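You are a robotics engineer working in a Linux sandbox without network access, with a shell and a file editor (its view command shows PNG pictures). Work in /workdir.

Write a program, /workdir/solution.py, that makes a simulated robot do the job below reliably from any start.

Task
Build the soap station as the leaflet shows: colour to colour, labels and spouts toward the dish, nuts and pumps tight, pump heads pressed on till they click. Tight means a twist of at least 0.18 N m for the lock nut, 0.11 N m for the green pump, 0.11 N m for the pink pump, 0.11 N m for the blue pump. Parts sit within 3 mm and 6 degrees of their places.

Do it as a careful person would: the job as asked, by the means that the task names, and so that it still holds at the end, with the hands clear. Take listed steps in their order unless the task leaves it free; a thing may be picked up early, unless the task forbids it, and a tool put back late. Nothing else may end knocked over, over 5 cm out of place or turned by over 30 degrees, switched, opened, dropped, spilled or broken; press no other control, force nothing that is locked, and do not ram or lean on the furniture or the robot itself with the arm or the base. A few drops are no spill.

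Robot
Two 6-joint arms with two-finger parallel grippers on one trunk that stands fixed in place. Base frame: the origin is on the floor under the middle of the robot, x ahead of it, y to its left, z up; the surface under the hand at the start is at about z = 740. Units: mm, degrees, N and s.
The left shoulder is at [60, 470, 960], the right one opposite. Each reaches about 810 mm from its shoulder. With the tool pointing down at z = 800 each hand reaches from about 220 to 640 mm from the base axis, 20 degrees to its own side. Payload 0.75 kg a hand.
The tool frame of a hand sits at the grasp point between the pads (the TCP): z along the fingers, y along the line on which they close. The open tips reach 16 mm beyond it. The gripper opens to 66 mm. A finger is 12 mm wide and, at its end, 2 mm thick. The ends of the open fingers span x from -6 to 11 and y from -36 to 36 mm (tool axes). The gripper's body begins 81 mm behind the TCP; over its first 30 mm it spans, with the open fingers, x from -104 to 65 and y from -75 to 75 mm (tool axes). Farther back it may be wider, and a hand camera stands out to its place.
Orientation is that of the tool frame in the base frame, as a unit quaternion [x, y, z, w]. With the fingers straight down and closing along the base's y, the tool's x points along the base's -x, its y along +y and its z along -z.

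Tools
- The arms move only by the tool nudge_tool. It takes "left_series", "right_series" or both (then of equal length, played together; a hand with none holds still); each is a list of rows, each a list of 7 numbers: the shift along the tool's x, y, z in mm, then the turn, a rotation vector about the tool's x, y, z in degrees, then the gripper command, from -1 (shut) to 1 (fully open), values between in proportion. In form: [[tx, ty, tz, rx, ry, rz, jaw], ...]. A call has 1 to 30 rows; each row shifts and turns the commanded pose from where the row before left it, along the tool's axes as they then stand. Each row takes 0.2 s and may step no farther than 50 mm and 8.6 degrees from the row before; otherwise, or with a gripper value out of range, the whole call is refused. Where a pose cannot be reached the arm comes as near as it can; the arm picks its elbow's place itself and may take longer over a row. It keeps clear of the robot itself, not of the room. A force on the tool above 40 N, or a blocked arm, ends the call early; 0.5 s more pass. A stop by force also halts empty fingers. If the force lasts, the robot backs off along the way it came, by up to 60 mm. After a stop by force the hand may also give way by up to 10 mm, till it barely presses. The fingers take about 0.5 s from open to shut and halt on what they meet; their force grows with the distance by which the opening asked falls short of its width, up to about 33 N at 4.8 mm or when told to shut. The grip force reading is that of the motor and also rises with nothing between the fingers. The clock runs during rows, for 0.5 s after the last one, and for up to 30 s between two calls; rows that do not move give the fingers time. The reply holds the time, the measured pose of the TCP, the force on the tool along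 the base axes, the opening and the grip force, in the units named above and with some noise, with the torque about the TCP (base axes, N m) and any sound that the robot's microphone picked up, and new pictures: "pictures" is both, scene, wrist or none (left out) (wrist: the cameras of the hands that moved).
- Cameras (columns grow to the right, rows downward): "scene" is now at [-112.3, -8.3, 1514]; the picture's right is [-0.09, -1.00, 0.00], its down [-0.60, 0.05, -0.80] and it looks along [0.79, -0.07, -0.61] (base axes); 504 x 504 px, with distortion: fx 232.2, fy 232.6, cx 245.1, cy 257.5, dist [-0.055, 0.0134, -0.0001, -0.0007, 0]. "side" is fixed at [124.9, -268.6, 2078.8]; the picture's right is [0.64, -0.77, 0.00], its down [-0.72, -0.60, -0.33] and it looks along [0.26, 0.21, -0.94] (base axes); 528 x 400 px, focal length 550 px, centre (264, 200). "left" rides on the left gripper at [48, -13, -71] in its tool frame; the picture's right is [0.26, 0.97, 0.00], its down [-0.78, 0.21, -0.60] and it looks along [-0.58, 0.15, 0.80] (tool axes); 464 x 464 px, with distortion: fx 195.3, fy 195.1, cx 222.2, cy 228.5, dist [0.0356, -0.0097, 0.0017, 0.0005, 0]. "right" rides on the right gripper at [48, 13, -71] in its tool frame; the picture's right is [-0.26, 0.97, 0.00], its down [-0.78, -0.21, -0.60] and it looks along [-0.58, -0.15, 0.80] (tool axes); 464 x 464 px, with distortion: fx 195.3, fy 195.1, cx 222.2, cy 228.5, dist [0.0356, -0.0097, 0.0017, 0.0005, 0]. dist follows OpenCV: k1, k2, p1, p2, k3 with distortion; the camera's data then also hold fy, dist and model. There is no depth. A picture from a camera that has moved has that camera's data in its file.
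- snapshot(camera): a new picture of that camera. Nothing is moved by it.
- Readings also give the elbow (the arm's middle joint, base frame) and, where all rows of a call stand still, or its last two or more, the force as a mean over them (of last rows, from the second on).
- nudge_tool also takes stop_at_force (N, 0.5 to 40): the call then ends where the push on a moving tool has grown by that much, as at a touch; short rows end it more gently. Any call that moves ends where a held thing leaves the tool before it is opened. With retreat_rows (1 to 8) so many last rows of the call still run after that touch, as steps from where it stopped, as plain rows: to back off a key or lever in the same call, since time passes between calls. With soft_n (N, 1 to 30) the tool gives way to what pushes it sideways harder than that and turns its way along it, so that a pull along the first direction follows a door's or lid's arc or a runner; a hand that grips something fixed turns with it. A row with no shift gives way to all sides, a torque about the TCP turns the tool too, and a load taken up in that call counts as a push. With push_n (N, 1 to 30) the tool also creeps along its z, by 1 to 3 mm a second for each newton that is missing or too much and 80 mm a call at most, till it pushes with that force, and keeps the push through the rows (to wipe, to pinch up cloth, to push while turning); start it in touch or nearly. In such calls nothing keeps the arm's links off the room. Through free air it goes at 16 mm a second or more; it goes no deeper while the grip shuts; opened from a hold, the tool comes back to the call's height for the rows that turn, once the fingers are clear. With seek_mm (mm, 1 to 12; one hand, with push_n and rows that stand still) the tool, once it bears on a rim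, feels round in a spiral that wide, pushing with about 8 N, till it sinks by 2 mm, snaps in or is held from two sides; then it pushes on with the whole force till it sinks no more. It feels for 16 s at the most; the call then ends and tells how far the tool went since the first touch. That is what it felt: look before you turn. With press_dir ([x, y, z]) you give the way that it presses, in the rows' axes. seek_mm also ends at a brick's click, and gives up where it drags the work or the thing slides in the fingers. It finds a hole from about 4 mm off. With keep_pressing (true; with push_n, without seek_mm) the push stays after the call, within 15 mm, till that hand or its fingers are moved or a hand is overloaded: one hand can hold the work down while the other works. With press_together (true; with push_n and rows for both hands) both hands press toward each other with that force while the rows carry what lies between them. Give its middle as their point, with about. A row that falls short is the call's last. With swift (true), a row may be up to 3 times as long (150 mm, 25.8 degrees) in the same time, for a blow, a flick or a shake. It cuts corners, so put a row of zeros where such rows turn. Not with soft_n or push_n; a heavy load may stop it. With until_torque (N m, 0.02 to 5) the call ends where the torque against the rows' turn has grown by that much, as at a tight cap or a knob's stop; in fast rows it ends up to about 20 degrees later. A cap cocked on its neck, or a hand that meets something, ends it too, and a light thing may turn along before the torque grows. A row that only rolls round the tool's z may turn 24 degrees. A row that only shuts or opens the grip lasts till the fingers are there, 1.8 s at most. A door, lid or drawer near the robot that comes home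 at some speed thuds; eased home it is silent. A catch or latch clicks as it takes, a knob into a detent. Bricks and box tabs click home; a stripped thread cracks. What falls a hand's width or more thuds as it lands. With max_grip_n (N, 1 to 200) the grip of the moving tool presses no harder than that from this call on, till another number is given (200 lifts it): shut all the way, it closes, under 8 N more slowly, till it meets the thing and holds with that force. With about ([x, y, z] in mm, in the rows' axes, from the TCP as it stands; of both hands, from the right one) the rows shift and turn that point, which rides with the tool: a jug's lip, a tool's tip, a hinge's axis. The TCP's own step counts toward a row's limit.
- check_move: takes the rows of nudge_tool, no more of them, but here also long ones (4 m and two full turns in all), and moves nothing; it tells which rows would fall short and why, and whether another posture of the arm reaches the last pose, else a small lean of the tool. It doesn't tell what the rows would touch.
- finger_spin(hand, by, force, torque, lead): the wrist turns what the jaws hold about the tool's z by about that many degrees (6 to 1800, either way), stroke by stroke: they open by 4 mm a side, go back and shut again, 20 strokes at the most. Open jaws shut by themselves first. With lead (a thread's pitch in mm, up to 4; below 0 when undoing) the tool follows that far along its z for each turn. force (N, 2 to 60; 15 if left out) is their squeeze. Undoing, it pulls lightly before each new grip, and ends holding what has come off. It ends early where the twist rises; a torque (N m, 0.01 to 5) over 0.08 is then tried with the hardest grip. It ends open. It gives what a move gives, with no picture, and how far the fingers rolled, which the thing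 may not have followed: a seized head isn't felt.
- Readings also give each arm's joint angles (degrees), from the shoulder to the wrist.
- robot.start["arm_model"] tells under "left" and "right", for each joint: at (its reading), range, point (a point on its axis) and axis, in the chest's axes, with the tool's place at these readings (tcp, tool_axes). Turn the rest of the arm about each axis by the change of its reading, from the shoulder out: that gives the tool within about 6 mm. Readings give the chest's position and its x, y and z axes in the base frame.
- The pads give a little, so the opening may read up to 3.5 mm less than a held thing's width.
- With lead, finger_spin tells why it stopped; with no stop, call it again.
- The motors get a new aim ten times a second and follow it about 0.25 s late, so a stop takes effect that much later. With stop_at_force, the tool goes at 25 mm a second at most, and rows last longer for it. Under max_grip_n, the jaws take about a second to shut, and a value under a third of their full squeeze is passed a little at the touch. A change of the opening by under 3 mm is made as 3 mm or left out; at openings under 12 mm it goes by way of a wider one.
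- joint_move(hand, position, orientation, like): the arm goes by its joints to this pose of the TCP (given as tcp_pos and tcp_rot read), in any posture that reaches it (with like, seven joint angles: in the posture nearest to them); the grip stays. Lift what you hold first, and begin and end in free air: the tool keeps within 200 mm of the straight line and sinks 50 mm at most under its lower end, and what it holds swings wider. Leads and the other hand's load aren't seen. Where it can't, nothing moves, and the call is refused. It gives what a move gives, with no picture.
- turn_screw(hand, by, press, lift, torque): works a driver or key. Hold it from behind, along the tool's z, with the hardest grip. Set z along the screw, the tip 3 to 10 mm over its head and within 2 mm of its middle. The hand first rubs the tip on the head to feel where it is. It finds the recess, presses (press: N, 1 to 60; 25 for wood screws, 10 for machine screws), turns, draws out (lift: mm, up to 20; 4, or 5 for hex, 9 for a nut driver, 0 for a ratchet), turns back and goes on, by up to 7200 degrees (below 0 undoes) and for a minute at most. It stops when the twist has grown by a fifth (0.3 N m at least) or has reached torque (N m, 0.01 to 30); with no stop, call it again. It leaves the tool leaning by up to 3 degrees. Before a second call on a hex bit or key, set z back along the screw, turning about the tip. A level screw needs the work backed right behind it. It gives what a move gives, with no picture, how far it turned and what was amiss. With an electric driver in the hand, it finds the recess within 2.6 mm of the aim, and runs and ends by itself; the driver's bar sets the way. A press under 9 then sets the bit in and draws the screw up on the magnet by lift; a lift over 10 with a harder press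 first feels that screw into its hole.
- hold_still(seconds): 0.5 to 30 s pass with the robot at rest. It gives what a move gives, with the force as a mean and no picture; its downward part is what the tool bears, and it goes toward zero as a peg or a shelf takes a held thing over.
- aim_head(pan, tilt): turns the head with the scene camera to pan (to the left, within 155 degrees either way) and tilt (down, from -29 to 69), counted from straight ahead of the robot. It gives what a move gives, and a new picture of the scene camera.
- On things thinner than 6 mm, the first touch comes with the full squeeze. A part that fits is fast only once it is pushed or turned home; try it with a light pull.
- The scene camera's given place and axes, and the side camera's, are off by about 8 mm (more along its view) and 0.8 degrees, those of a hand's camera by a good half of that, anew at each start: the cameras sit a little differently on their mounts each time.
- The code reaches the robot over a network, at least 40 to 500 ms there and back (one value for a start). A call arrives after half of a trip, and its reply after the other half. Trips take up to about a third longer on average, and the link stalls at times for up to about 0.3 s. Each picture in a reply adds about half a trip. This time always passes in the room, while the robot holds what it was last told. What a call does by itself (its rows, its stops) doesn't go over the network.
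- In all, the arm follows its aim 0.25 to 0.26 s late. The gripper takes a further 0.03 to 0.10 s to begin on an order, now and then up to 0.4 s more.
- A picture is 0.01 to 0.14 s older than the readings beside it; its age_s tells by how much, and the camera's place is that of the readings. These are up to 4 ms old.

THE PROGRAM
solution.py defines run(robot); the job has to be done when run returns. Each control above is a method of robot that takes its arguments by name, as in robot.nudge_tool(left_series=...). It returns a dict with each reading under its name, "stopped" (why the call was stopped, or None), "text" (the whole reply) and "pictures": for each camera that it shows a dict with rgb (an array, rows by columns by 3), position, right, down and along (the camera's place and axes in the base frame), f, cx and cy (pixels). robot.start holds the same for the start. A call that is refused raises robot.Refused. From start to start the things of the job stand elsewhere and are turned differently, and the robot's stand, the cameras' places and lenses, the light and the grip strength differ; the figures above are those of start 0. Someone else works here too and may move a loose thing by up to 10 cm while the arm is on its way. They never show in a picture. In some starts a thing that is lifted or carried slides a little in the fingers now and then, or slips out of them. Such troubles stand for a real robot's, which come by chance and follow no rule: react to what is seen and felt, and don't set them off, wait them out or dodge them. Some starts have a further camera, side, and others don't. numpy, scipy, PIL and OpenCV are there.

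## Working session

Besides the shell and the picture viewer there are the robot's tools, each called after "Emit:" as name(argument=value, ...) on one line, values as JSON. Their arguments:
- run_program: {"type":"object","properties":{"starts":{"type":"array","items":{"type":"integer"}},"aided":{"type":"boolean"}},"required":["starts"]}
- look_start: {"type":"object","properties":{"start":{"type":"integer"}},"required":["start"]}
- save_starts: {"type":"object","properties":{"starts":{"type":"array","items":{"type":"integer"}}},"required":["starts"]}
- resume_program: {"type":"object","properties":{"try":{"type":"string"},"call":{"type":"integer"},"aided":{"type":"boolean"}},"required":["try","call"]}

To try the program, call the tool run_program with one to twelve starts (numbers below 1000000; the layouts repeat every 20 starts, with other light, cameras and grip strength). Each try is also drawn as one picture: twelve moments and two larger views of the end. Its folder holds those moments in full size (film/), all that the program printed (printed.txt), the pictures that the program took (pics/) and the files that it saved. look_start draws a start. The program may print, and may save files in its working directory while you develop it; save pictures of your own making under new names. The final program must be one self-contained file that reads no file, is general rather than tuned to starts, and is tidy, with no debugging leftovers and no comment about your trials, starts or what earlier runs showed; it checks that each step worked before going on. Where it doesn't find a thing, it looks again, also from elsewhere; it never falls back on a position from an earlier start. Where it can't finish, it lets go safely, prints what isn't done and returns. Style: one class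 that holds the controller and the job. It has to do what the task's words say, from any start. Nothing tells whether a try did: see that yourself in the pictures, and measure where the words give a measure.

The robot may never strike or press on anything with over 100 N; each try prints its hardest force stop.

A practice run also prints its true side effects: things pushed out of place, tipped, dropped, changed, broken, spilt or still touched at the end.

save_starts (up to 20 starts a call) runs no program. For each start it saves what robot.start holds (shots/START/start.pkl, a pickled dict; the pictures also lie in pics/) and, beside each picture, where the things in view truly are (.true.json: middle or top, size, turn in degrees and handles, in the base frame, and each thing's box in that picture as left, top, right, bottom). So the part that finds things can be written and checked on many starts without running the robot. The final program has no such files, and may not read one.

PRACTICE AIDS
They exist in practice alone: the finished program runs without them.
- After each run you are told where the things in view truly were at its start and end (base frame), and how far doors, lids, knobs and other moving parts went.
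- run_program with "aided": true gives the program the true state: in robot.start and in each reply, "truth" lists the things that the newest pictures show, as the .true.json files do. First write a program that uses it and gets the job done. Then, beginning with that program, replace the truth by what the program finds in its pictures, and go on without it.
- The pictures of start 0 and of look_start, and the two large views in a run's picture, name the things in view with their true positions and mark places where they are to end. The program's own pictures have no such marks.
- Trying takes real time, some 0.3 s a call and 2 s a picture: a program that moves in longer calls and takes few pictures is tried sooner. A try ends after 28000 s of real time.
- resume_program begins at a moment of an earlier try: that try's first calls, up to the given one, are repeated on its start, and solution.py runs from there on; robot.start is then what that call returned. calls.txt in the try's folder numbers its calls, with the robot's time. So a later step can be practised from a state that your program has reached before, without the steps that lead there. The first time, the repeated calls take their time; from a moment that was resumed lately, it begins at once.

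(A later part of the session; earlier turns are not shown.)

View /workdir/v/a.png

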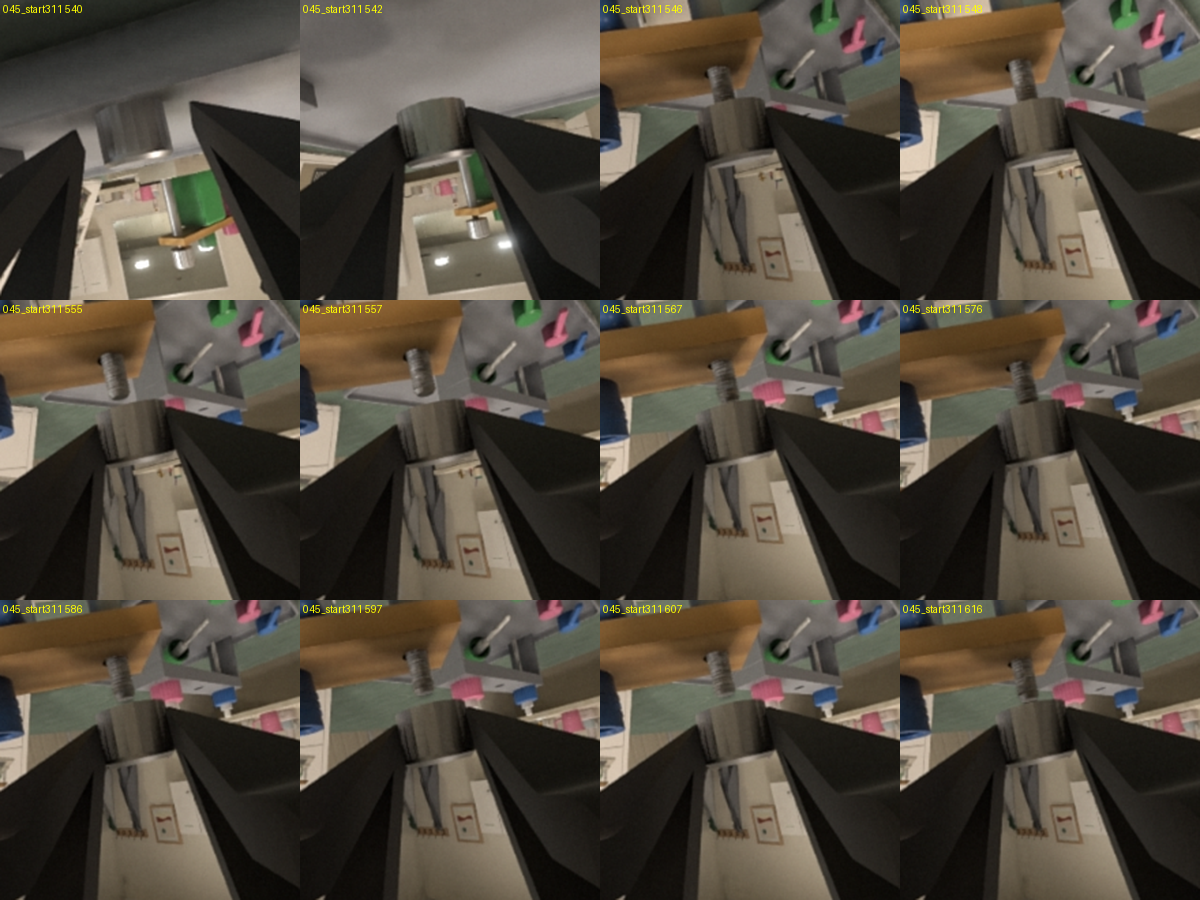

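```bash
cd /workdir && wc -l src/*.py solution.py && cat src/h_job.py
```

```text
   129 src/a_geom.py
   291 src/b_vision.py
    92 src/b_xsearch.py
   143 src/c_things.py
   189 src/d_arm.py
   356 src/e_core.py
   212 src/f_handle.py
   169 src/g_fasten.py
   167 src/g_stand.py
   236 src/g_survey.py
   329 src/h_job.py
     2 src/z_run.py
  2305 solution.py
  4620 total
    # ------------------------------------------------------------ the job

    def off_seat(self, thing, pose=None):
        seat = self.pose_of(self.things['stand']) @ thing.seat
        return untwist(inv(seat) @ (self.pose_of(thing) if pose is None else pose))

    def sits(self, thing, pose):
        """Whether a thing at this pose lies in its place on the stand, or ready to be screwed or pressed down there."""
        off, kind = self.off_seat(thing, pose), thing.kind
        turned = 0 if kind.rest else abs(off[5])
        rise = off[2] - kind.rest - 1.5 if kind.rest else off[2] + abs(off[4]) * RAD * thing.model.corners[:, 0].max()
        return norm(off[:2]) < (4 if kind.rest else 2.8) and rise < 3.2 and norm(off[3:5]) < 6 and turned < 5

    def beyond_stand(self, thing):
        """How far a thing's middle lies outside the stand's outline."""
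        middle = place(inv(self.pose_of(self.things['stand'])) @ self.pose_of(thing), thing.model.centre)
        return (np.abs(middle[:2]) - STAND_HALF).max()

    def free_spots(self, thing):
        """Poses in, between and just beside the trays in which a thing can rest with room round it."""
        points, spots = self.obstacles(thing), []
        rests = [rest for rest in thing.kind.poses if abs(place(rest, thing.model.corners)[:, 2].min()) < 1.5]
        low, high = sorted(tray.pose[1, 3] for tray in self.trays)
        for rest, _ in itertools.product(rests, range(1500)):
            x, y, yaw = self.rng.uniform((self.front + 45, low - 90, 0), (self.front + 285, high + 200, 360))
            spot = upright(x, y, self.floor_at((x, y, TABLE)), yaw) @ rest
            if place(spot, thing.model.corners)[:, 0].min() > self.front + 30 and all(
                    gap_to(points, [(thing.model, shift(z=z) @ spot)], 14) >= 14 for z in (0, 35, 70)):
                spots.append(spot)
        if thing.parent is not None and thing.kind.lift < 50 and self.floor_at(thing.origin[:3, 3]) == TRAY_FLOOR:
            spots.append(thing.origin)
        if not spots:
            raise Trouble(f'there is no room for the {thing.name}')
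        return np.array(spots)

    def plan_relay(self, thing, goals, arms, choice):
        """The best way to set a thing down where it can be taken on to one of the goals, or at least stood up."""
        kind, start, spots = thing.kind, None if thing.parent else self.pose_of(thing), self.free_spots(thing)
        first, second = (np.array([grip.pose for grip in ways]) for ways in (choice, kind.grips))
        there = [(0 if start is None else self.awkwardness(arm, start @ first, 30))
                 + self.awkwardness(arm, spots[:, None] @ first, 30) for arm in arms]
        onward = [self.awkwardness(arm, spots[:, None] @ second, kind.lift) + np.minimum(
            self.awkwardness(arm, np.array(goals)[:, None] @ second, self.headroom(thing)).min(0),
            [15 + grip.tilt ** 2 / 400 for grip in kind.grips]) for arm in self.arms]
        standing = [spot for spot in spots if spot[2, 2] > 0.7 > self.pose_of(thing)[2, 2]][:12]
        outside = 1.5 * np.array([self.floor_at(spot[:3, 3]) == TABLE for spot in spots])
        hopes, way = np.min(there, (0, 2)) + np.minimum(np.min(onward, (0, 2)), 30) + outside, Record(cost=np.inf)
        for k in itertools.takewhile(lambda k: hopes[k] < way.cost - 0.5, np.argsort(hopes)[:40]):
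            other = self.plan(thing, start, [spots[k]], arms, choice)
            if other.cost < way.cost:
                further = max(self.plan(thing, shift(y=y) @ spots[k], goals, self.arms).cost for y in (-4, 4))
                if further > 15 and standing:
                    further = min(further, 12 + self.plan(thing, spots[k], standing, self.arms).cost)
                other.cost += outside[k] + min(further, 30)
            way = min(way, other, key=lambda way: way.cost)
        return way

    def relay(self, thing, way):
        """Carries a thing to a free spot and sets it down."""
        def above(height):
            return shift(z=height) @ way.goal @ inv(thing.pose)

        if way.cost == np.inf:
            raise Trouble(f'the {thing.name} cannot be moved to a better place')
        note('relay', thing.name, way.cost, way.arm.name, way.grip.tilt, way.grip.width, untwist(way.goal))
        arm = self.fetch(thing, way)
        self.see(self.travel(arm, above(30), look=True), thing)
        self.slide(arm, above(8), 8)
        self.lower(arm, (self.pose_of(arm) - above(0))[2, 3], 4, 2)
        view = self.release(arm, thing, None, way.goal, np.ones(6))
        self.see(view, self.add_thing(thing.name, way.goal, (3, 3, 0.7, 0.7, 0.7, 5)))
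        self.inspect(thing)

    def shoves(self, thing, arm, way):
        """The ways to push a thing along a heading with the shut fingers, as far as there is room for both."""
        skin, others, points = place(thing.pose, thing.model.skin), self.obstacles(thing), self.obstacles()
        spot = np.r_[place(thing.pose, 9 * Z)[:2], self.floor_at(thing.pose[:3, 3]) + 7]
        for yaw, tilt in itertools.product(bearing(way) + np.array([0, -25, 25]), (0, 20, 35, 42, 49)):
            tool, far = pinch(spot, yaw, tilt), 0
            while gap_to(skin, hand_at(tool, 0), 4) < 4:
                tool = shift(*-2 * way) @ tool
            cost = self.awkwardness(arm, tool[None], 30)[0] + self.hindrance(arm, tool, 0, points)
            while cost < 8 and far < 60 and gap_to(others, [(thing.model, shift(*way * far) @ thing.pose)], 0) > -2:
                if self.clearance(arm, self.joints_for(arm, shift(*way * (far + 7)) @ tool), others, 0, limit=2) < 2:
                    break
                far += 3
            if far > 10:
                yield Record(arm=arm, tool=tool, way=way, far=far, cost=cost - far / 4)

    def shove(self, thing):
        """Pushes a thing that cannot be gripped where it lies to where it has more room."""
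        arm, best = self.nearest_arm(thing.pose[:3, 3]), Record(cost=np.inf)
        choice = [*thing.kind.grips, *thing.kind.makeshifts]
        for angle in range(0, 360, 20):
            for push in sorted(self.shoves(thing, arm, heading(angle)), key=lambda push: push.cost)[:1]:
                end = shift(*push.way * push.far) @ thing.pose
                push.cost += min(self.plan(thing, end, [end], [arm], choice).cost, 25)
                note('shove?', angle, push.far, push.cost, push.tool[:3, 2])
                best = min(best, push, key=lambda push: push.cost)
        if best.cost == np.inf:
            raise Trouble(f'the {thing.name} cannot be got at')
        hold, arm.jaw = inv(thing.pose) @ best.tool, -1.0
        self.see(self.travel(arm, withdrawn(best.tool, 70), look=True), thing)
        self.steer(arm, lambda: withdrawn(thing.pose @ hold, 25), [thing], tolerance=1.5)
        self.steer(arm, lambda: thing.pose @ hold, [thing], tolerance=1.5, tries=1)
        self.level(arm, best.tool[2, 3])
        start = self.pose_of(arm)
        self.slide(arm, shift(*best.way * (best.far + 4)) @ start, 5)
        self.slide(arm, start, 12)
        self.rise(arm, 70)
        self.search(thing.name, thing.pose[:3, 3] + best.way * best.far)

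    def fetch(self, thing, way):
        """Takes a thing as planned, unless the plan's arm already holds it."""
        if not way.arm.held:
            self.make_room(way.arm)
            self.take(way.arm, thing, way.grip)
        return way.arm

    @staticmethod
    def present_grip(arm):
        return Record(pose=inv(arm.held.pose), width=arm.width, tilt=0, cost=0, back=0)

    def put(self, step):
        """Carries a thing to its seat on the stand, or else prepares for that."""
        stand, thing = self.things['stand'], self.things[step.name]
        goals = [self.pose_of(stand) @ step.seat @ turn(Z, yaw) for yaw in range(0, 360, thing.model.period or 15)]
        if thing.parent is None:
            arms, choice, lying = self.arms, [*thing.kind.grips, *thing.kind.makeshifts], thing.pose[2, 2] < 0.7
            way = self.plan(thing, thing.pose, goals, arms)
        else:
            arms, choice, lying = [thing.parent], [self.present_grip(thing.parent)], False
            way = self.plan(thing, None, goals, arms, choice) if step.tries % 2 else Record(cost=np.inf)
        awkward = way.cost > (4 if lying else DETOUR)
        detour = self.plan_relay(thing, goals, arms, choice) if awkward else Record(cost=np.inf)
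        if way.cost < min(detour.cost + (-3 if lying and step.tries < 4 else step.tries), 2 * DETOUR):
            note('plan', thing.name, way.cost, way.arm.name, way.grip.tilt)
            thing.seat = inv(self.pose_of(stand)) @ way.goal
            self.seat(self.fetch(thing, way), [self.things[name] for name in step.hosts])
            return
        if detour.cost < (np.inf if step.stuck or lying else 30) or thing.parent:
            self.relay(thing, detour)
            step.stuck = []
        elif detour.cost < np.inf or not lying and len(step.stuck) < 2 and self.beyond_stand(thing) < 110:
            note('stuck', thing.name)
            step.stuck.append(self.pose_of(stand))
        elif lying or step.mishaps > 2:
            self.shove(thing)
        else:
            raise Trouble(f'the {thing.name} cannot be gripped')
        step.costs, step.detour = None, step.detour + DETOUR

    def seat(self, arm, hosts):
        """Brings the held thing over its seat, lowers it in and lets go."""
        stand, thing, kind = self.things['stand'], arm.held, arm.held.kind

        def above(height):
            offsets = [place(host.pose, host.model.corners[:, 2].max() * Z) - host.seat[:3, 3] for host in hosts]
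            aside = np.mean(offsets or [ORIGIN], 0) * (1, 1, 0)
            return shift(z=height) @ self.pose_of(stand) @ shift(*aside) @ thing.seat @ inv(thing.pose)

        tube = -thing.model.corners[:, 2].min()
        if self.watch(self.travel(arm, above(kind.entry + tube + 22), look=True), stand, *hosts, thing)[0].lost:
            raise Trouble('the stand is not where it was')
        if tube > 1:
            self.steer(arm, lambda: above(kind.entry + tube + 8), [stand, *hosts, thing],
                       place(thing.pose, -tube * Z), 2)
            self.watch(self.slide(arm, above(kind.entry + tube - 25), 8, look=True), stand, *hosts, thing)
        clicks = self.clicks
        self.insert(arm, above, [stand, *hosts])
        if kind is KINDS['head']:
            self.bear_down(arm, thing, clicks)
        pose = inv(self.pose_of(stand)) @ above(0 if thing.clicked else kind.rest) @ thing.pose
        self.watch(self.release(arm, thing, stand, pose, kind.play), stand, thing)
        note('left', self.off_seat(thing))

    def view_stand(self, count, *things):
        """Pictures of the stand and of these things on it, each with the stand's pose in it."""
        stand, views = self.things['stand'], []
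        centre = place(self.pose_of(stand), 50 * Z)
        for view in self.look_round(self.nearest_arm(centre), centre, count, (230, 290)):
            fit = self.watch(view, stand)[0]
            for thing in things:
                self.see(view, thing, thing.least)
            if fit.good:
                views.append(Record(**vars(view), stand=fit.pose))
        if len(views) < 2:
            raise Trouble('the stand is not where it was')
        return views

    def confirm(self, thing, views=()):
        """Compares a thing's place on the stand with other poses; if it clearly lies elsewhere, it counts as loose."""
        for again in (False, True):
            views = [*views, *self.view_stand(5)] if again or not views else views
            for view in views:
                view.pose = self.pose_of(self.things['stand']) @ inv(view.stand)
            home = fit_views(views, thing.model, self.pose_of(thing), thing.kind.play, self.bodies(thing))
            rival = fit_freely(views, thing.model, home.pose, self.bodies(thing))
            best = rival if rival.share > home.share + 0.09 else home
            note('confirm', thing.name, 'share %.2f' % home.share, self.off_seat(thing, home.pose), 'share %.2f' % rival.share, self.off_seat(thing, rival.pose))
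            if best.share > 0.45 and self.sits(thing, best.pose) or thing.twist or thing.clicked:
                return
        if best.share > thing.kind.plain:
            self.add_thing(thing.name, best.pose, (1, 1, 1, 1, 1, 2))
        else:
            self.search(thing.name, self.add_thing(thing.name, best.pose, np.ones(6)).pose[:3, 3], views)

    def done(self, step):
        thing = self.things[step.name]
        met = {'put': True, 'screw': self.tight(thing), 'press': thing.clicked, 'turn': abs(yaw_of(thing.pose)) < 2.5}
        return thing.parent is self.things['stand'] and met[step.action]

    def pending(self):
        return [step for panel in self.panels for step in panel if not self.done(step)]

    def advance(self):
        """Works on the first step that is not done, with the stand where the arms reach best."""
        steps = self.pending()
        step, thing = steps[0], self.things[steps[0].name]
        astray = thing.parent is None and self.beyond_stand(thing) < 5
        for _ in range(0 if astray or any(arm.held for arm in self.arms) else 8):
            goal = self.best_place(steps)
            if goal is None:
                break
            self.shift_stand(goal)
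        if step.action == 'put':
            self.put(step)
        elif step.action == 'screw':
            self.screw(thing)
        elif step.action == 'press':
            self.press(thing, step.tries > 1)
        else:
            self.align(thing)

    def clear_hands(self):
        """After a mishap: opens the fingers that carry nothing, and raises the hands."""
        for arm in self.arms:
            self.relax(arm)
            if arm.held and arm.width < max(arm.span - 5, arm.span / 3):
                self.add_thing(arm.held.name, self.pose_of(arm.held), np.ones(6))
                arm.held = None
            if not arm.held and arm.jaw == -1 and arm.width > 3:
                self.set_jaws(arm, arm.width + 12)
            if self.pose_of(arm)[2, 3] < 940:
                self.rise(arm, 50 + 45 * (arm.held is not None and arm.held.kind.lift > 50))

    def recover(self, step):
        """Finds out how things are after a step went wrong."""
        self.clear_hands()
        stand, thing = self.things['stand'], self.things[step.name]
        self.inspect(stand)
        if thing.parent is stand:
            self.confirm(thing)
        elif thing.parent is None:
            was, step.costs = thing.pose[:3, 3], None
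            if norm(self.search(thing.name, was).pose[:3, 3] - was) < 5:
                thing.least = 0.36
        else:
            self.make_room(thing.parent)
            self.cov[np.ix_(thing.slot, thing.slot)] += 0.3 * self.slack(thing)
            for view in self.look_round(thing.parent, place(self.pose_of(stand), 22 * Z), 3):
                self.watch(view, stand, thing)

    def review(self, panel):
        """Looks at what a panel of the leaflet has added, and takes up again what is amiss."""
        things = [self.things[step.name] for step in panel if step.action == 'put']
        for thing in things:
            self.loosen(thing.slot, thing.kind.play)
        views = self.view_stand(3, *things)
        self.check_trays(views)
        for thing in things:
            self.confirm(thing, views)
            if thing.name.endswith('bottle') and thing.parent and self.labels(thing, views)[0] < -0.5:
                if self.labels(thing, views + self.view_stand(5)).argmax():
                    self.find_label(self.add_thing(thing.name, self.pose_of(thing), np.ones(6)), views)

    def assemble(self):
        """Works through the leaflet; each panel is reviewed before the next one is begun."""
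        for panel in self.panels:
            troubled, step = False, panel[0]
            while not all(step.checked for step in panel):
                step = step if troubled else next((step for step in panel if not self.done(step)), panel[-1])
                step.tries += not troubled
                if step.tries + step.mishaps > 20:
                    raise Trouble(f'the {step.name} was tried too often')
                try:
                    if troubled:
                        self.recover(step)
                    elif not self.done(step):
                        self.advance()
                    else:
                        self.review(panel)
                        for other in panel:
                            other.checked = self.done(other)
                    troubled = False
                    self.checkpoint(step.action + ' ' + step.name)
                except Trouble as trouble:
                    note('TROUBLE', trouble)
                    troubled, step.mishaps = True, step.mishaps + 1

    def prepare(self):
        """Finds everything, and lays out the steps."""
        self.survey()
        pumps = sorted(COLOURS, key=lambda colour: self.things[colour + ' pump'].pose[2, 2] < 0.7)
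        self.panels, self.places = leaflet_steps(self.pockets, pumps), self.stand_places()
        self.checkpoint('surveyed')

    def retire(self):
        """Sets down what a hand still holds, and takes the hands away from the work."""
        self.clear_hands()
        for arm in self.arms:
            if arm.held:
                self.relay(arm.held, self.plan_relay(arm.held, [arm.held.origin], [arm], [self.present_grip(arm)]))
        for arm in self.arms:
            self.park(arm)

    def work(self):
        """Does the job; whatever ends it, the hands are cleared and what is left undone is printed."""
        try:
            self.prepare()
            self.assemble()
        except Exception as trouble:
            print('Stopped:', trouble)
        try:
            self.retire()
        except Exception as trouble:
            print('The hands could not be cleared:', trouble)
        left = ', '.join(f'{step.action} {step.name}' for step in self.pending()) if self.panels else 'all of the job'
        print(f'Not done: {left}.' if left else 'The soap station is built.')
```

```bash
cd /workdir && cat src/f_handle.py
```

```text
    # ------------------------------------------------------------ choosing a grip

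    def awkwardness(self, arm, tools, lift):
        """For an array of tool poses: how hard it is to be there and lift mm higher."""
        usable, cost = (np.abs(tools[..., 2, 1]) < 0.6) & (tools[..., 2, 2] < -0.6), np.full(tools.shape[:-2], np.inf)
        tools = tools[usable]
        cost[usable] = np.maximum(*(effort(self.joints_for(arm, shift(z=z) @ tools)) for z in (0, lift)))
        cost[usable] += 2.1 * (1 + tools[:, 2, 2]) + 3 * tools[:, 2, 1] ** 2
        return cost

    def hindrance(self, arm, tool, width, firm, loose=np.zeros((0, 3)), back=0):
        """How much firm and loose things hinder hand and arm at a tool pose; open fingers may brush loose ones."""
        q = self.joints_for(arm, tool)
        if any(self.clearance(arm, q, points, width + spare, 1, laden=False) < -0.5
               for points, spare in ((firm, 5), (loose, -2))):
            return np.inf
        return max(crowding(tool, width, firm, -1, back), crowding(tool, width, loose, -6, back))

    @staticmethod
    def dislike(thing, grip):
        """What a grip costs of itself, and for lying near those that have failed."""
        return grip.cost + 1.5 * sum(norm(grip.pose[:3, 3] - slip) < 15 for slip in thing.slips)

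    @staticmethod
    def headroom(thing):
        """How high over its seat a thing is brought before it goes in."""
        return thing.kind.entry + 20 - thing.model.corners[:, 2].min()

    def plan(self, thing, start, goals, arms, choice=None):
        """The best arm, grip and goal for taking a thing from the start pose (None: the hand) to one of the goals."""
        kind, known = thing.kind, {}
        light = [other for other in self.things.values() if other.kind and other.parent is None and other is not thing]
        firm = self.obstacles(thing, *light)
        loose = np.vstack([np.zeros((0, 3))] + [place(other.pose, other.model.skin) for other in light])
        choice = choice or kind.grips
        poses, own = np.array([grip.pose for grip in choice]), np.array([self.dislike(thing, grip) for grip in choice])
        costs = np.array([own + (0 if start is None else self.awkwardness(arm, start @ poses, kind.lift))
                          + self.awkwardness(arm, np.array(goals)[:, None] @ poses, self.headroom(thing))
                          for arm in arms])
        best = Record(cost=np.inf)
        for index in np.argsort(costs, None):
            a, s, g = np.unravel_index(index, costs.shape)
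            cost = costs[a, s, g]
            if cost >= best.cost:
                break
            for tool in (pose @ poses[g] for pose in (start, goals[s]) if pose is not None):
                key = a, (tool.round(2) + 0.0).tobytes()
                if key not in known and cost < best.cost:
                    known[key] = self.hindrance(arms[a], tool, choice[g].width, firm, loose, choice[g].back)
                cost += known.get(key, 0)
            if cost < best.cost:
                best = Record(cost=cost, arm=arms[a], grip=choice[g], goal=goals[s])
        return best

    # ------------------------------------------------------------ taking and putting

    def miss(self, arm, goal):
        """How far the fingertips, or the foot of what they hold, lie to the side of where they would at goal."""
        points = np.array([(0, -20, TIP), (0, 20, TIP)])
        if arm.held:
            corners = arm.held.model.corners
            points = place(arm.held.pose, corners[corners[:, 2] < corners[:, 2].min() + 1])
        return norm((place(self.pose_of(arm), points) - place(goal, points))[:, :2], axis=1).max()

    def trim(self, arm, goal, point):
        """The joint angles that take out a small error at a point of the tool with the wrist alone."""
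        tool = self.pose_of(arm)
        there = shift(*-place(tool, point))
        motion = adjoint(there @ arm.base) @ jacobian(ORIGIN, arm.q + arm.offset)
        error = untwist(there @ goal @ inv(there @ tool))
        rows = np.diag([1, 1, 0, 0.3, 0.3, 1])
        return arm.q + np.r_[0, 0, 0, np.linalg.lstsq(rows @ motion[:, 3:], rows @ error, rcond=None)[0]]

    def steer(self, arm, goal, watch, point=TIP * Z, tolerance=0.6, tries=4, leeway=np.inf):
        """Brings the tool to goal(), which follows the estimate, looking at the watched things after each move.

        leeway is how far it may go sideways once it is down at the goal's height.
        """
        for _ in range(tries):
            if abs(self.pose_of(arm)[2, 3] - goal()[2, 3]) < 12 and self.miss(arm, goal()) > leeway:
                raise Trouble('the work has shifted under the hand')
            error = untwist(inv(self.pose_of(arm) @ shift(*point)) @ goal() @ shift(*point))
            if norm(error[:3]) > 2.5 or norm(error[3:]) > 1.5:
                self.slide(arm, goal(), 15)
            view = self.follow(arm, [self.trim(arm, goal(), point)], look=True)
            fits = self.watch(view, *watch)
            if self.miss(arm, goal()) < tolerance:
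                break
        return fits

    def lower(self, arm, depth, pace=6.0, push=None):
        """Goes straight down, and tells how far it fell short."""
        goal = shift(z=-depth) @ self.pose_of(arm)
        self.slide(arm, goal, pace, push=None if push is None else -push * Z)
        return self.pose_of(arm)[2, 3] - goal[2, 3]

    def grasp(self, arm, thing, grip):
        """Grips a thing where it is, and tells its pose in the hand."""
        def above(height):
            return withdrawn(self.pose_of(thing) @ grip.pose, height, grip.back)

        def height():
            return self.pose_of(arm)[2, 3] - above(0)[2, 3]

        tip, points = place(above(0), TIP * Z), self.obstacles()
        clear = grip.back or np.clip(points[norm((points - tip)[:, :2], axis=1) < 45, 2].max() - tip[2] + 8, 20, 90)
        arm.jaw = float(min((grip.width + 20) / 33 - 1, 1))
        view = self.travel(arm, above(clear + 25), look=True)
        if not self.see(view, thing, thing.least).good:
            raise Trouble(f'the {thing.name} is not where it was')
        if not self.steer(arm, lambda: above(clear), [thing], tolerance=1.5)[0].good:
            raise Trouble(f'the {thing.name} has moved')
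        spare = gap_to(self.obstacles(thing), hand_at(above(0), grip.width), 14)
        self.set_jaws(arm, grip.width + np.clip(1.3 * spare, 7, 18))
        self.steer(arm, lambda: above(0), [thing], tolerance=1.0, tries=2, leeway=9)
        if abs(height()) > 1:
            self.lower(arm, height())
        self.set_jaws(arm, 0)
        note('gripped', thing.name, arm.width, 'of', grip.width, untwist(inv(self.pose_of(arm)) @ above(0)))
        if not -4.5 < arm.width - grip.width < 2:
            thing.slips.append(grip.pose[:3, 3])
            raise Trouble(f'the {thing.name} is not in the fingers')
        slip = untwist(inv(self.pose_of(arm)) @ above(0)) * (1, 0, 1, 0, 1, 0)
        return twist(slip) @ inv(grip.pose)

    def take(self, arm, thing, grip):
        """Grips a thing, lifts it and measures how it lies in the fingers."""
        held, thing.origin = self.grasp(arm, thing, grip), self.pose_of(thing)
        self.assume(thing, arm, held, (0.5, 0.3, 0.4, 0.6, 0.8, 1.2), grip.pose)
        self.loosen(arm.slot[:6], 0.05)
        arm.held, arm.span = thing, arm.width
        if not self.see(self.lift(arm), thing).good:
            self.see(self.rise(arm, 40, look=True), thing)

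    def lift(self, arm):
        """Raises the held thing from its place, first drawing it out from under whatever lies over it."""
        thing, tool = arm.held, self.pose_of(arm)
        points = self.obstacles(thing)

        def room(aside):
            way = [aside * share + 8 * Z for share in (0.3, 0.6, 1)]
            way += [aside + z * Z for z in np.linspace(25, thing.kind.lift, 5)]
            postures = self.joints_for(arm, np.array([shift(*move) @ tool for move in way]))
            gaps = [self.clearance(arm, q, points, arm.width, 14) for q in postures]
            return min(gaps) + np.mean(gaps) - norm(aside) / 100 - effort(postures).max()

        if self.pose_of(thing)[2, 2] < 0.7:
            aside = max([ORIGIN] + [heading(yaw) * far for far in (30, 50, 75) for yaw in range(0, 360, 20)], key=room)
            note('lift', aside, room(aside))
            self.slide(arm, shift(*0.3 * aside + 8 * Z) @ tool, 6)
            tool = shift(*aside) @ tool
            self.slide(arm, shift(z=8) @ tool, 10)
        return self.slide(arm, shift(z=thing.kind.lift) @ tool, 12, look=True)

    def release(self, arm, thing, parent, pose, sigmas):
        """Opens the fingers and draws the hand up, clear of the thing."""
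        self.assume(thing, parent, pose, sigmas)
        arm.held = None
        self.set_jaws(arm, arm.width + 12)
        return self.slide(arm, shift(z=40) @ self.pose_of(arm), 12, look=True)

    def sink(self, arm, goal, point, depth):
        """One step down that may meet something, the wrist first taking out the sideways error."""
        trimmed = self.trim(arm, goal, point)
        below = self.tool_at(arm, trimmed)
        below[2, 3] = self.pose_of(arm)[2, 3] - depth
        self.follow(arm, [trimmed, *self.line(arm, self.tool_at(arm, trimmed), below, 3)], push=ORIGIN)

    def seek(self, arm):
        """Lets the hand feel round for the opening."""
        down = [float(v) for v in inv(self.pose_of(arm))[:3, :3] @ -Z]
        self.play(arm, [arm.aim], may_stop=True, push_n=5, seek_mm=4, press_dir=down)
        arm.aim = arm.q
        self.relax(arm)

    def insert(self, arm, above, watch):
        """Sets the held thing into its opening; above(height) is the tool's pose with it that high over its seat.

        Where it catches, it is drawn back a little and tried again somewhat to the side.
        """
        thing, kind = arm.held, arm.held.kind
        foot, hover, inside = thing.pose[:3, 3], kind.entry + 5, max(kind.entry - 9, (kind.entry + 3 * kind.rest) / 4)

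        def offset():
            return place(self.pose_of(arm), foot) - place(above(0), foot)

        for attempt in range(4 if kind.seeks else 8):
            aside, stalls = shift(*heading(137 * attempt) * 0.8 * np.sqrt(attempt % 5)), 0
            self.steer(arm, lambda: aside @ above(hover), [*watch, thing], foot, tries=3)
            note('hover', self.off_seat(thing))
            while stalls < 3 and offset()[2] > inside:
                before = offset()[2]
                self.sink(arm, aside @ above(before), foot, 3.5)
                stalls += before - offset()[2] < 1.2
                note('sunk', self.off_seat(thing))
            for sought in range(kind.seeks + 1):
                before, leeway = offset()[2], 1.5 * (sought > 0) * (not kind.rest)
                if sought:
                    self.seek(arm)
                    note('sought', self.off_seat(thing))
                if offset()[2] <= max(inside + 1, kind.home) + leeway:
                    self.slide(arm, shift(*offset()[:2]) @ above(min(kind.rest, offset()[2])), 5, push=-2 * Z)
                    note('down', self.off_seat(thing))
                if offset()[2] <= kind.home + leeway:
                    return
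                if sought and before - offset()[2] < 1:
                    break
            level = offset()[2]
            hover = min(level if attempt % 3 < 2 else np.inf, kind.entry) + 5
            inside = min(inside, max(level - 4, kind.home))
            self.slide(arm, above(hover + 3), 6)
        raise Trouble(f'the {thing.name} does not go in')
```

```bash
cd /workdir && cat src/e_core.py
```

```text
class Trouble(Exception):
    """A step did not work."""


class SoapStation:
    """Keeps an estimate of the arms' errors and of where the things are, moves the arms, and does the job."""

    # ------------------------------------------------------------ the estimate

    def __init__(self, robot):
        self.robot, self.things, self.trays, self.rng = robot, {}, [], np.random.default_rng(0)
        self.panels, self.unexplored, self.clicks = [], TALLEST, 0
        self.cov = np.zeros((0, 0))
        self.jitter = self.reserve(np.zeros(6))
        self.arms = [self.make_arm(name, side) for name, side in (('left', 1), ('right', -1))]
        self.read(robot.start)
        for arm in self.arms:
            arm.aim = arm.q - sag(arm.q)

    def reserve(self, sigmas):
        """Makes room in the covariance for further unknowns, and tells their indices."""
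        first = len(self.cov)
        self.cov = np.pad(self.cov, (0, len(sigmas)))
        self.cov[first:, first:] = np.diag(np.square(sigmas))
        return np.arange(first, len(self.cov))

    def make_arm(self, name, side):
        start = self.robot.start
        shoulder = np.array([60.0, 470.0 * side, 0]) + start['chest position']
        sigmas = np.array(ARM_ERRORS)
        if side > 0:
            sigmas[[12, 13, 17]] = 0  # the left shoulder fixes the frame in which things are told
        return Record(name=name, side=side, shoulder=shoulder, base=shift(*shoulder), offset=np.zeros(6),
                      mount=inv(self.tcp(start, name)) @ make_view(start['pictures'][name]).pose,
                      slot=self.reserve(sigmas), lead=np.zeros(6), jaw=1.0, held=None)

    def add_thing(self, name, pose, sigmas):
        """Takes a thing to lie loose at this pose, with these deviations along and about the base's axes."""
        slot = self.things[name].slot if name in self.things else self.reserve(np.zeros(6))
        thing = self.things.setdefault(name, Record(name=name, slot=slot, slips=[]))
        thing.model, thing.kind, thing.seat = model_of(name), kind_of(name), None
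        thing.turned, thing.twist, thing.clicked, thing.missed, thing.least = 0.0, 0.0, False, False, 0.48
        self.assume(thing, None, pose, sigmas, frame(pose[:3, :3].T))
        return thing

    def assume(self, thing, parent, pose, sigmas, about=np.eye(4)):
        """Starts afresh on where a thing is: at this pose, in the frame of a parent thing, a hand or the base."""
        thing.parent, thing.pose = parent, pose
        self.renew(thing.slot, 0)
        self.cov[np.ix_(thing.slot, thing.slot)] = spread(sigmas, about)

    def renew(self, slot, sigmas):
        """Forgets what is known of these unknowns."""
        self.cov[slot, :] = self.cov[:, slot] = 0
        self.cov[slot, slot] = np.square(sigmas)

    def loosen(self, slot, sigmas):
        self.cov[slot, slot] += np.square(sigmas)

    def pose_of(self, item):
        """The true pose of a thing or of an arm's tool."""
        if item is None:
            return np.eye(4)
        if hasattr(item, 'shoulder'):
            return self.tool_at(item, item.q)
        return self.pose_of(item.parent) @ item.pose

    @staticmethod
    def tool_at(arm, q):
        return arm.base @ forward(ORIGIN, q + arm.offset)

    @staticmethod
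    def joints_for(arm, tool):
        return inverse(ORIGIN, inv(arm.base) @ tool) - arm.offset

    def dependence(self, item):
        """The small motions of a thing or tool, in the base frame, that a unit of each unknown makes."""
        if item is None:
            return np.zeros((6, len(self.cov)))
        if hasattr(item, 'shoulder'):
            h = self.dependence(None)
            h[:, item.slot[:6]] = adjoint(item.base) @ jacobian(ORIGIN, item.q + item.offset)
            h[:, item.slot[12:]] = adjoint(item.base)
            h[:, self.jitter] = adjoint(self.pose_of(item))
        else:
            h = self.dependence(item.parent)
            h[:, item.slot] = adjoint(self.pose_of(item))
        return h

    def match(self, view, model, pose, dependence, behind=(), doubt=0.0, starts=1):
        """Fits a model, expected at pose, to a hand's picture; doubt is a further covariance of that pose."""
        arm = view.arm
        camera = self.pose_of(arm) @ arm.mount
        h = dependence - self.dependence(arm)
        h[:, arm.slot[6:12]] -= adjoint(camera)
        h = adjoint(inv(pose)) @ h
        expected, cov = inv(camera) @ pose, h @ self.cov @ h.T + spread((0.15,) * 6) + doubt
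        fit = best_fit(view, model, expected, cov, [(other, inv(camera) @ at) for other, at in behind], starts)
        fit.h, fit.prior, fit.away = h, cov, untwist(inv(expected) @ fit.pose)
        return fit

    def absorb(self, fit, least):
        """Corrects the estimate by a fit if that is convincing; a fit is lost if the picture speaks against it."""
        fit.good = fit.share >= least and fit.count >= 14 and fit.off < 5
        fit.lost = not fit.good and fit.shown >= 28
        if fit.good:
            gain = self.cov @ fit.h.T @ inv(np.eye(6) + fit.info @ (fit.prior + spread((0.02 * norm(fit.away),) * 6)))
            self.correct(gain @ (fit.info @ fit.away + fit.pull))
            self.cov -= gain @ fit.info @ fit.h @ self.cov
            self.cov = (self.cov + self.cov.T) / 2
        return fit

    def correct(self, change):
        for arm in self.arms:
            arm.offset = arm.offset + change[arm.slot[:6]]
            arm.mount = arm.mount @ twist(change[arm.slot[6:12]])
            arm.base = arm.base @ twist(change[arm.slot[12:]])
        for thing in self.things.values():
            thing.pose = thing.pose @ twist(change[thing.slot])

    def see(self, view, thing, least=0.5, fixed=False):
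        """Measures a thing in the newest picture, allowing that it has crept or slid if it then fits clearly better."""
        known = view, thing.model, self.pose_of(thing), self.dependence(thing), self.bodies(thing)
        best, held = Record(score=-np.inf), hasattr(thing.parent, 'shoulder')
        for share, penalty, starts in SLIDES[:1 if fixed else 3 + held]:
            penalty *= thing.kind.firmness if held else 1
            if best.score < 21 - penalty:
                fit = self.match(*known, share * self.slack(thing), starts)
                fit.score, fit.slid = merit(fit) - penalty, share
                best = max(best, fit, key=lambda fit: fit.score)
        if best.share >= least:
            self.cov[np.ix_(thing.slot, thing.slot)] += best.slid * self.slack(thing)
        return self.absorb(best, least)

    def watch(self, view, *things):
        """Measures these things in a picture; none must be missing from two pictures running."""
        fits = [self.see(view, thing, thing.least) for thing in things]
        for thing, fit in zip(things, fits):
            missed, thing.missed = thing.missed, fit.share < 0.17 and fit.shown >= 14 if thing.kind else fit.lost
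            if missed and thing.missed:
                thing.missed = False
                raise Trouble(f'the {thing.name} is not where it was')
        return fits

    @staticmethod
    def slack(thing):
        """The covariance of the ways in which a thing may have slid: in the fingers, on its seat or on the table."""
        if hasattr(thing.parent, 'shoulder'):
            return spread((3, 0.3, 3, 1, 5, 3), inv(thing.pose) @ shift(z=10))
        if thing.parent is not None:
            return spread(thing.kind.play)
        return spread((5, 5, 0.5, 0.3, 0.3, 4), frame(thing.pose[:3, :3].T))

    def see_fingers(self, view):
        """Measures where the camera sits on the hand, from the outline of the open fingers."""
        arm, bare = view.arm, Record(**{**vars(view), 'covered': 0 * view.covered})
        edges = [np.c_[place(pose, model.edges[:, :3]), model.edges[:, 3:]] for model, pose in fingers_at(arm.width)]
        both = shape(edges, [box((0, 1), (0, 1), (100, 101))])
        return self.absorb(self.match(bare, both, self.pose_of(arm), self.dependence(arm)), 0.75)

    @staticmethod
    def cover(view):
        """Marks the part of a hand's picture that its fingers hide."""
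        height, width = view.covered.shape
        uv = np.stack(np.meshgrid(np.arange(1.5, width, 4), np.arange(1.5, height, 4)), -1)
        ends, mask = 150 * rays(view, uv), False
        for model, pose in fingers_at(view.arm.width):
            camera = inv(pose) @ view.arm.mount
            mask = mask | hidden(model.planes, place(camera, ends), camera[:3, 3], 1.5)
        view.covered = cv2.resize(mask.reshape(uv.shape[:2]).astype(np.float32), (width, height))

    # ------------------------------------------------------------ moving

    @staticmethod
    def tcp(reply, name):
        return frame(Rotation.from_quat(reply[name + '_tcp_rot']).as_matrix(), reply[name + '_tcp_pos'])

    def read(self, reply):
        for arm in self.arms:
            arm.q = inverse(arm.shoulder, self.tcp(reply, arm.name))
            arm.width = reply[arm.name + '_grip_width']
        self.clicks += any(word in reply.get('heard', '') for word in ('snap', 'click'))
        self.reply = reply

    def play(self, arm, aims, look=False, may_stop=False, **options):
        """Sends the arm's aim through these joint angles, one a row, and returns a picture if asked to look."""
        rows, at = [], forward(ORIGIN, arm.aim)
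        for aim in [*aims, aims[-1]]:
            goal = forward(ORIGIN, aim)
            step = untwist(inv(at) @ goal)
            count = int(max(norm(step[:3]) / 49, norm(step[3:]) / 8.5)) + 1
            for left in range(count, 0, -1):
                step = untwist(inv(at) @ goal) / left
                rows.append([*map(float, step), arm.jaw])
                at = at @ twist(step)
        arm.aim = aims[-1]
        for first in range(0, len(rows), 30):
            view = self.nudge(arm, rows[first:first + 30], look and first + 30 >= len(rows), **options)
            if self.reply['stopped']:
                arm.aim, arm.lead = arm.q, np.zeros(6)
                if not may_stop:
                    raise Trouble(f'the {arm.name} arm was stopped: {self.reply["stopped"]}')
                break
        return view

    def nudge(self, arm, rows, look, **options):
        """Plays rows on one arm, and returns its picture if asked to look."""
        options[arm.name + '_series'] = rows
        self.read(self.robot.nudge_tool(pictures='wrist' if look else 'none', **options))
        if not look:
            return None
        view = make_view(self.reply['pictures'][arm.name])
        view.arm, view.q = arm, arm.q
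        self.cover(view)
        self.renew(self.jitter, (0.2, 0.2, 0.2, 0.08, 0.08, 0.08))
        self.loosen(arm.slot[:6], 0.015)
        if arm.held:
            self.cov[np.ix_(arm.held.slot, arm.held.slot)] += 0.002 * self.slack(arm.held)
        return view

    def follow(self, arm, path, look=False, push=None, loads=None, **options):
        """Moves through joint angles, each aim leading its joint by the friction.

        With push (N) it expects contact at the end; loads are forces and torques to be exerted along the way.
        """
        aims, aim, last, moved = [], arm.aim, arm.q, np.zeros(6, bool) | (loads is not None)
        for q in path:
            moving = np.abs(q - last) > 0.04
            last = np.where(moving, q, last)
            arm.lead = np.where(moving, np.sign(q - (path[len(aims) - 1] if aims else arm.q)), arm.lead)
            moved |= moving
            aim = np.where(moved, last - sag(q) + arm.lead * friction(q), aim)
            aims.append(aim)
        if loads is not None:
            aims = [aim + self.strain(arm, q, *load) for aim, q, load in zip(aims, path, loads)]
        if push is not None:
            strain = self.strain(arm, path[-1], push)
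            aims += [aim + strain * share for share in eased(norm(push) / 3)]
        view = self.play(arm, aims, look, **options)
        if push is None and loads is None:
            rest, band = arm.q - sag(arm.q), friction(arm.q)
            arm.aim = np.where(moved, 0.3 * arm.aim + 0.7 * (rest + arm.lead * band),
                               np.clip(arm.aim, rest - band, rest + band))
        return view

    def strain(self, arm, q, force, torque=ORIGIN):
        """The lead of the aims that makes the tool push with this force (N) and torque (N mm)."""
        motion = adjoint(inv(shift(*self.tool_at(arm, q)[:3, 3])) @ arm.base) @ jacobian(ORIGIN, q + arm.offset)
        return motion.T @ np.r_[force, torque * RAD] / STIFFNESS

    def line(self, arm, start, goal, pace=25.0):
        """The joint angles along a straight way, at pace mm a row."""
        step = untwist(inv(start) @ goal)
        shares = eased(max(norm(step[:3]) / pace, norm(step[3:]) / min(7, pace / 2)))
        return [self.joints_for(arm, start @ twist(step * share)) for share in shares]

    @staticmethod
    def swing(start, goal, pace):
        """The joint angles along an even way between two postures."""
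        tools = [forward(ORIGIN, start + (goal - start) * share) for share in np.linspace(0, 1, 7)]
        steps = np.array([untwist(inv(a) @ b) for a, b in zip(tools, tools[1:])])
        rows = 6 * max(norm(steps[:, :3], axis=1).max() / pace, norm(steps[:, 3:], axis=1).max() / 8)
        return [start + (goal - start) * share for share in eased(rows)]

    def slide(self, arm, goal, pace=25.0, **options):
        """Moves the tool straight to a pose."""
        return self.follow(arm, self.line(arm, self.pose_of(arm), goal, pace), **options)

    def relax(self, arm):
        """Takes the strain off the joints, so that the hand stays where it is when it lets go."""
        arm.lead = np.zeros(6)
        self.play(arm, [arm.aim + (arm.q - sag(arm.q) - arm.aim) * share for share in (0.4, 0.8, 1)])

    def set_jaws(self, arm, width):
        arm.jaw = float(np.clip(width / 33 - 1, -1, 1))
        self.play(arm, [arm.aim])

    # ------------------------------------------------------------ keeping clear

    def bodies(self, *but):
        """All things but these, as (model, pose)."""
        return [(thing.model, self.pose_of(thing))
                for thing in self.things.values() if all(thing is not other for other in but)]

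    def obstacles(self, *but):
        """Points on the skins of all things but these."""
        return np.vstack([place(pose, model.skin) for model, pose in self.bodies(*but)] + [PLINTH])

    def clearance(self, arm, q, points, width, limit=20.0, laden=True):
        """The least distance, up to limit, of hand, forearm and load from points and table."""
        frames = [arm.base @ link for link in links(ORIGIN, q + arm.offset)]
        bodies = hand_at(frames[6], width)
        if arm.held and laden:
            bodies.append((arm.held.model, frames[6] @ arm.held.pose))
        height = min(place(pose, model.corners)[:, 2].min() for model, pose in bodies) - self.floor_at(frames[6][:3, 3])
        return gap_to(points, bodies + [(FOREARM_BODY, frames[3])], min(limit, height - self.unexplored))

    def raised(self, arm, q, level):
        """A posture with the tool as at q but no lower than level, drawn toward the shoulder as far as need be."""
        tool = self.tool_at(arm, q)
        tool[2, 3] = max(tool[2, 3], level)
        inward = unit((arm.shoulder - tool[:3, 3]) * (1, 1, 0))
        for pull in range(0, 200, 10):
            above = self.joints_for(arm, shift(*inward * pull) @ tool)
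            if above[2] > min(q[2], 32) - 0.1:
                break
        above[5] = q[5] + wrap(above[5] - q[5])
        return np.clip(above, np.minimum(q, JOINT_LOW), np.maximum(q, JOINT_HIGH))

    def rise(self, arm, height, look=False):
        """Draws the hand up, straight as far as its reach allows."""
        goal, pace = withdrawn(self.pose_of(arm), height), 12.0
        path = list(itertools.takewhile(lambda q: q[2] > 14, self.line(arm, self.pose_of(arm), goal, pace)))
        last = path[-1] if path else arm.q
        return self.follow(arm, path + self.swing(last, self.raised(arm, last, goal[2, 3]), pace), look)

    def travel(self, arm, goal, look=False):
        """Goes to a tool pose in free air, by the lowest way that keeps clear of everything."""
        end, margin = self.joints_for(arm, goal), 14.0
        points, width = self.obstacles(arm.held), arm.width if arm.held else max(arm.width, 33 * (arm.jaw + 1))
        ends = [(self.tool_at(arm, q)[:3, 3], self.clearance(arm, q, points, width)) for q in (arm.q, end)]

        def spare(q):
            at = self.tool_at(arm, q)[:3, 3]
            needed = min(margin, *(gap - 1.5 + 0.15 * norm(at - point) for point, gap in ends))
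            return (self.clearance(arm, q, points, width, margin) - needed) / max(needed - 2, 7)

        best = None
        for level in range(770 if arm.held else 890, 1080, 30):
            stops = [arm.q, self.raised(arm, arm.q, level), self.raised(arm, end, level), end]
            legs = [(a, b) for a, b in zip(stops, stops[1:]) if np.abs(a - b).max() > 0.05] or [(arm.q, end)]
            least = min(spare(q) for a, b in legs for q in self.swing(a, b, 14))
            if best is None or least > best[0]:
                best = least, legs
            if least >= 0:
                break
        if best[0] < -1:
            raise Trouble(f'the {arm.name} arm has no clear way')
        pace, pause = (25, 2) if arm.held else (44, 0)
        path = [q for a, b in best[1] for q in self.swing(a, b, pace) + [b] * pause]
        return self.follow(arm, path, look)

    def park(self, arm):
        self.travel(arm, pointing(arm.shoulder + (250, 40 * arm.side, 70), 0))

    def make_room(self, arm):
        """Parks the other arm if it is in the way."""
        for other in self.arms:
            if other is not arm and norm(self.pose_of(other)[:2, 3] - other.shoulder[:2]) > 300:
                self.park(other)

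    @staticmethod
    def viewpoint(arm, target, distance, yaw, tilt, lean=0.0):
        """The tool pose from which the hand's camera shows a point in the free part of its picture."""
        tool = pointing(ORIGIN, yaw, tilt, lean)
        return shift(*target - place(tool, arm.mount[:3, 3] + distance * unit((-0.33, 0.08 * arm.side, 0.94)))) @ tool
```

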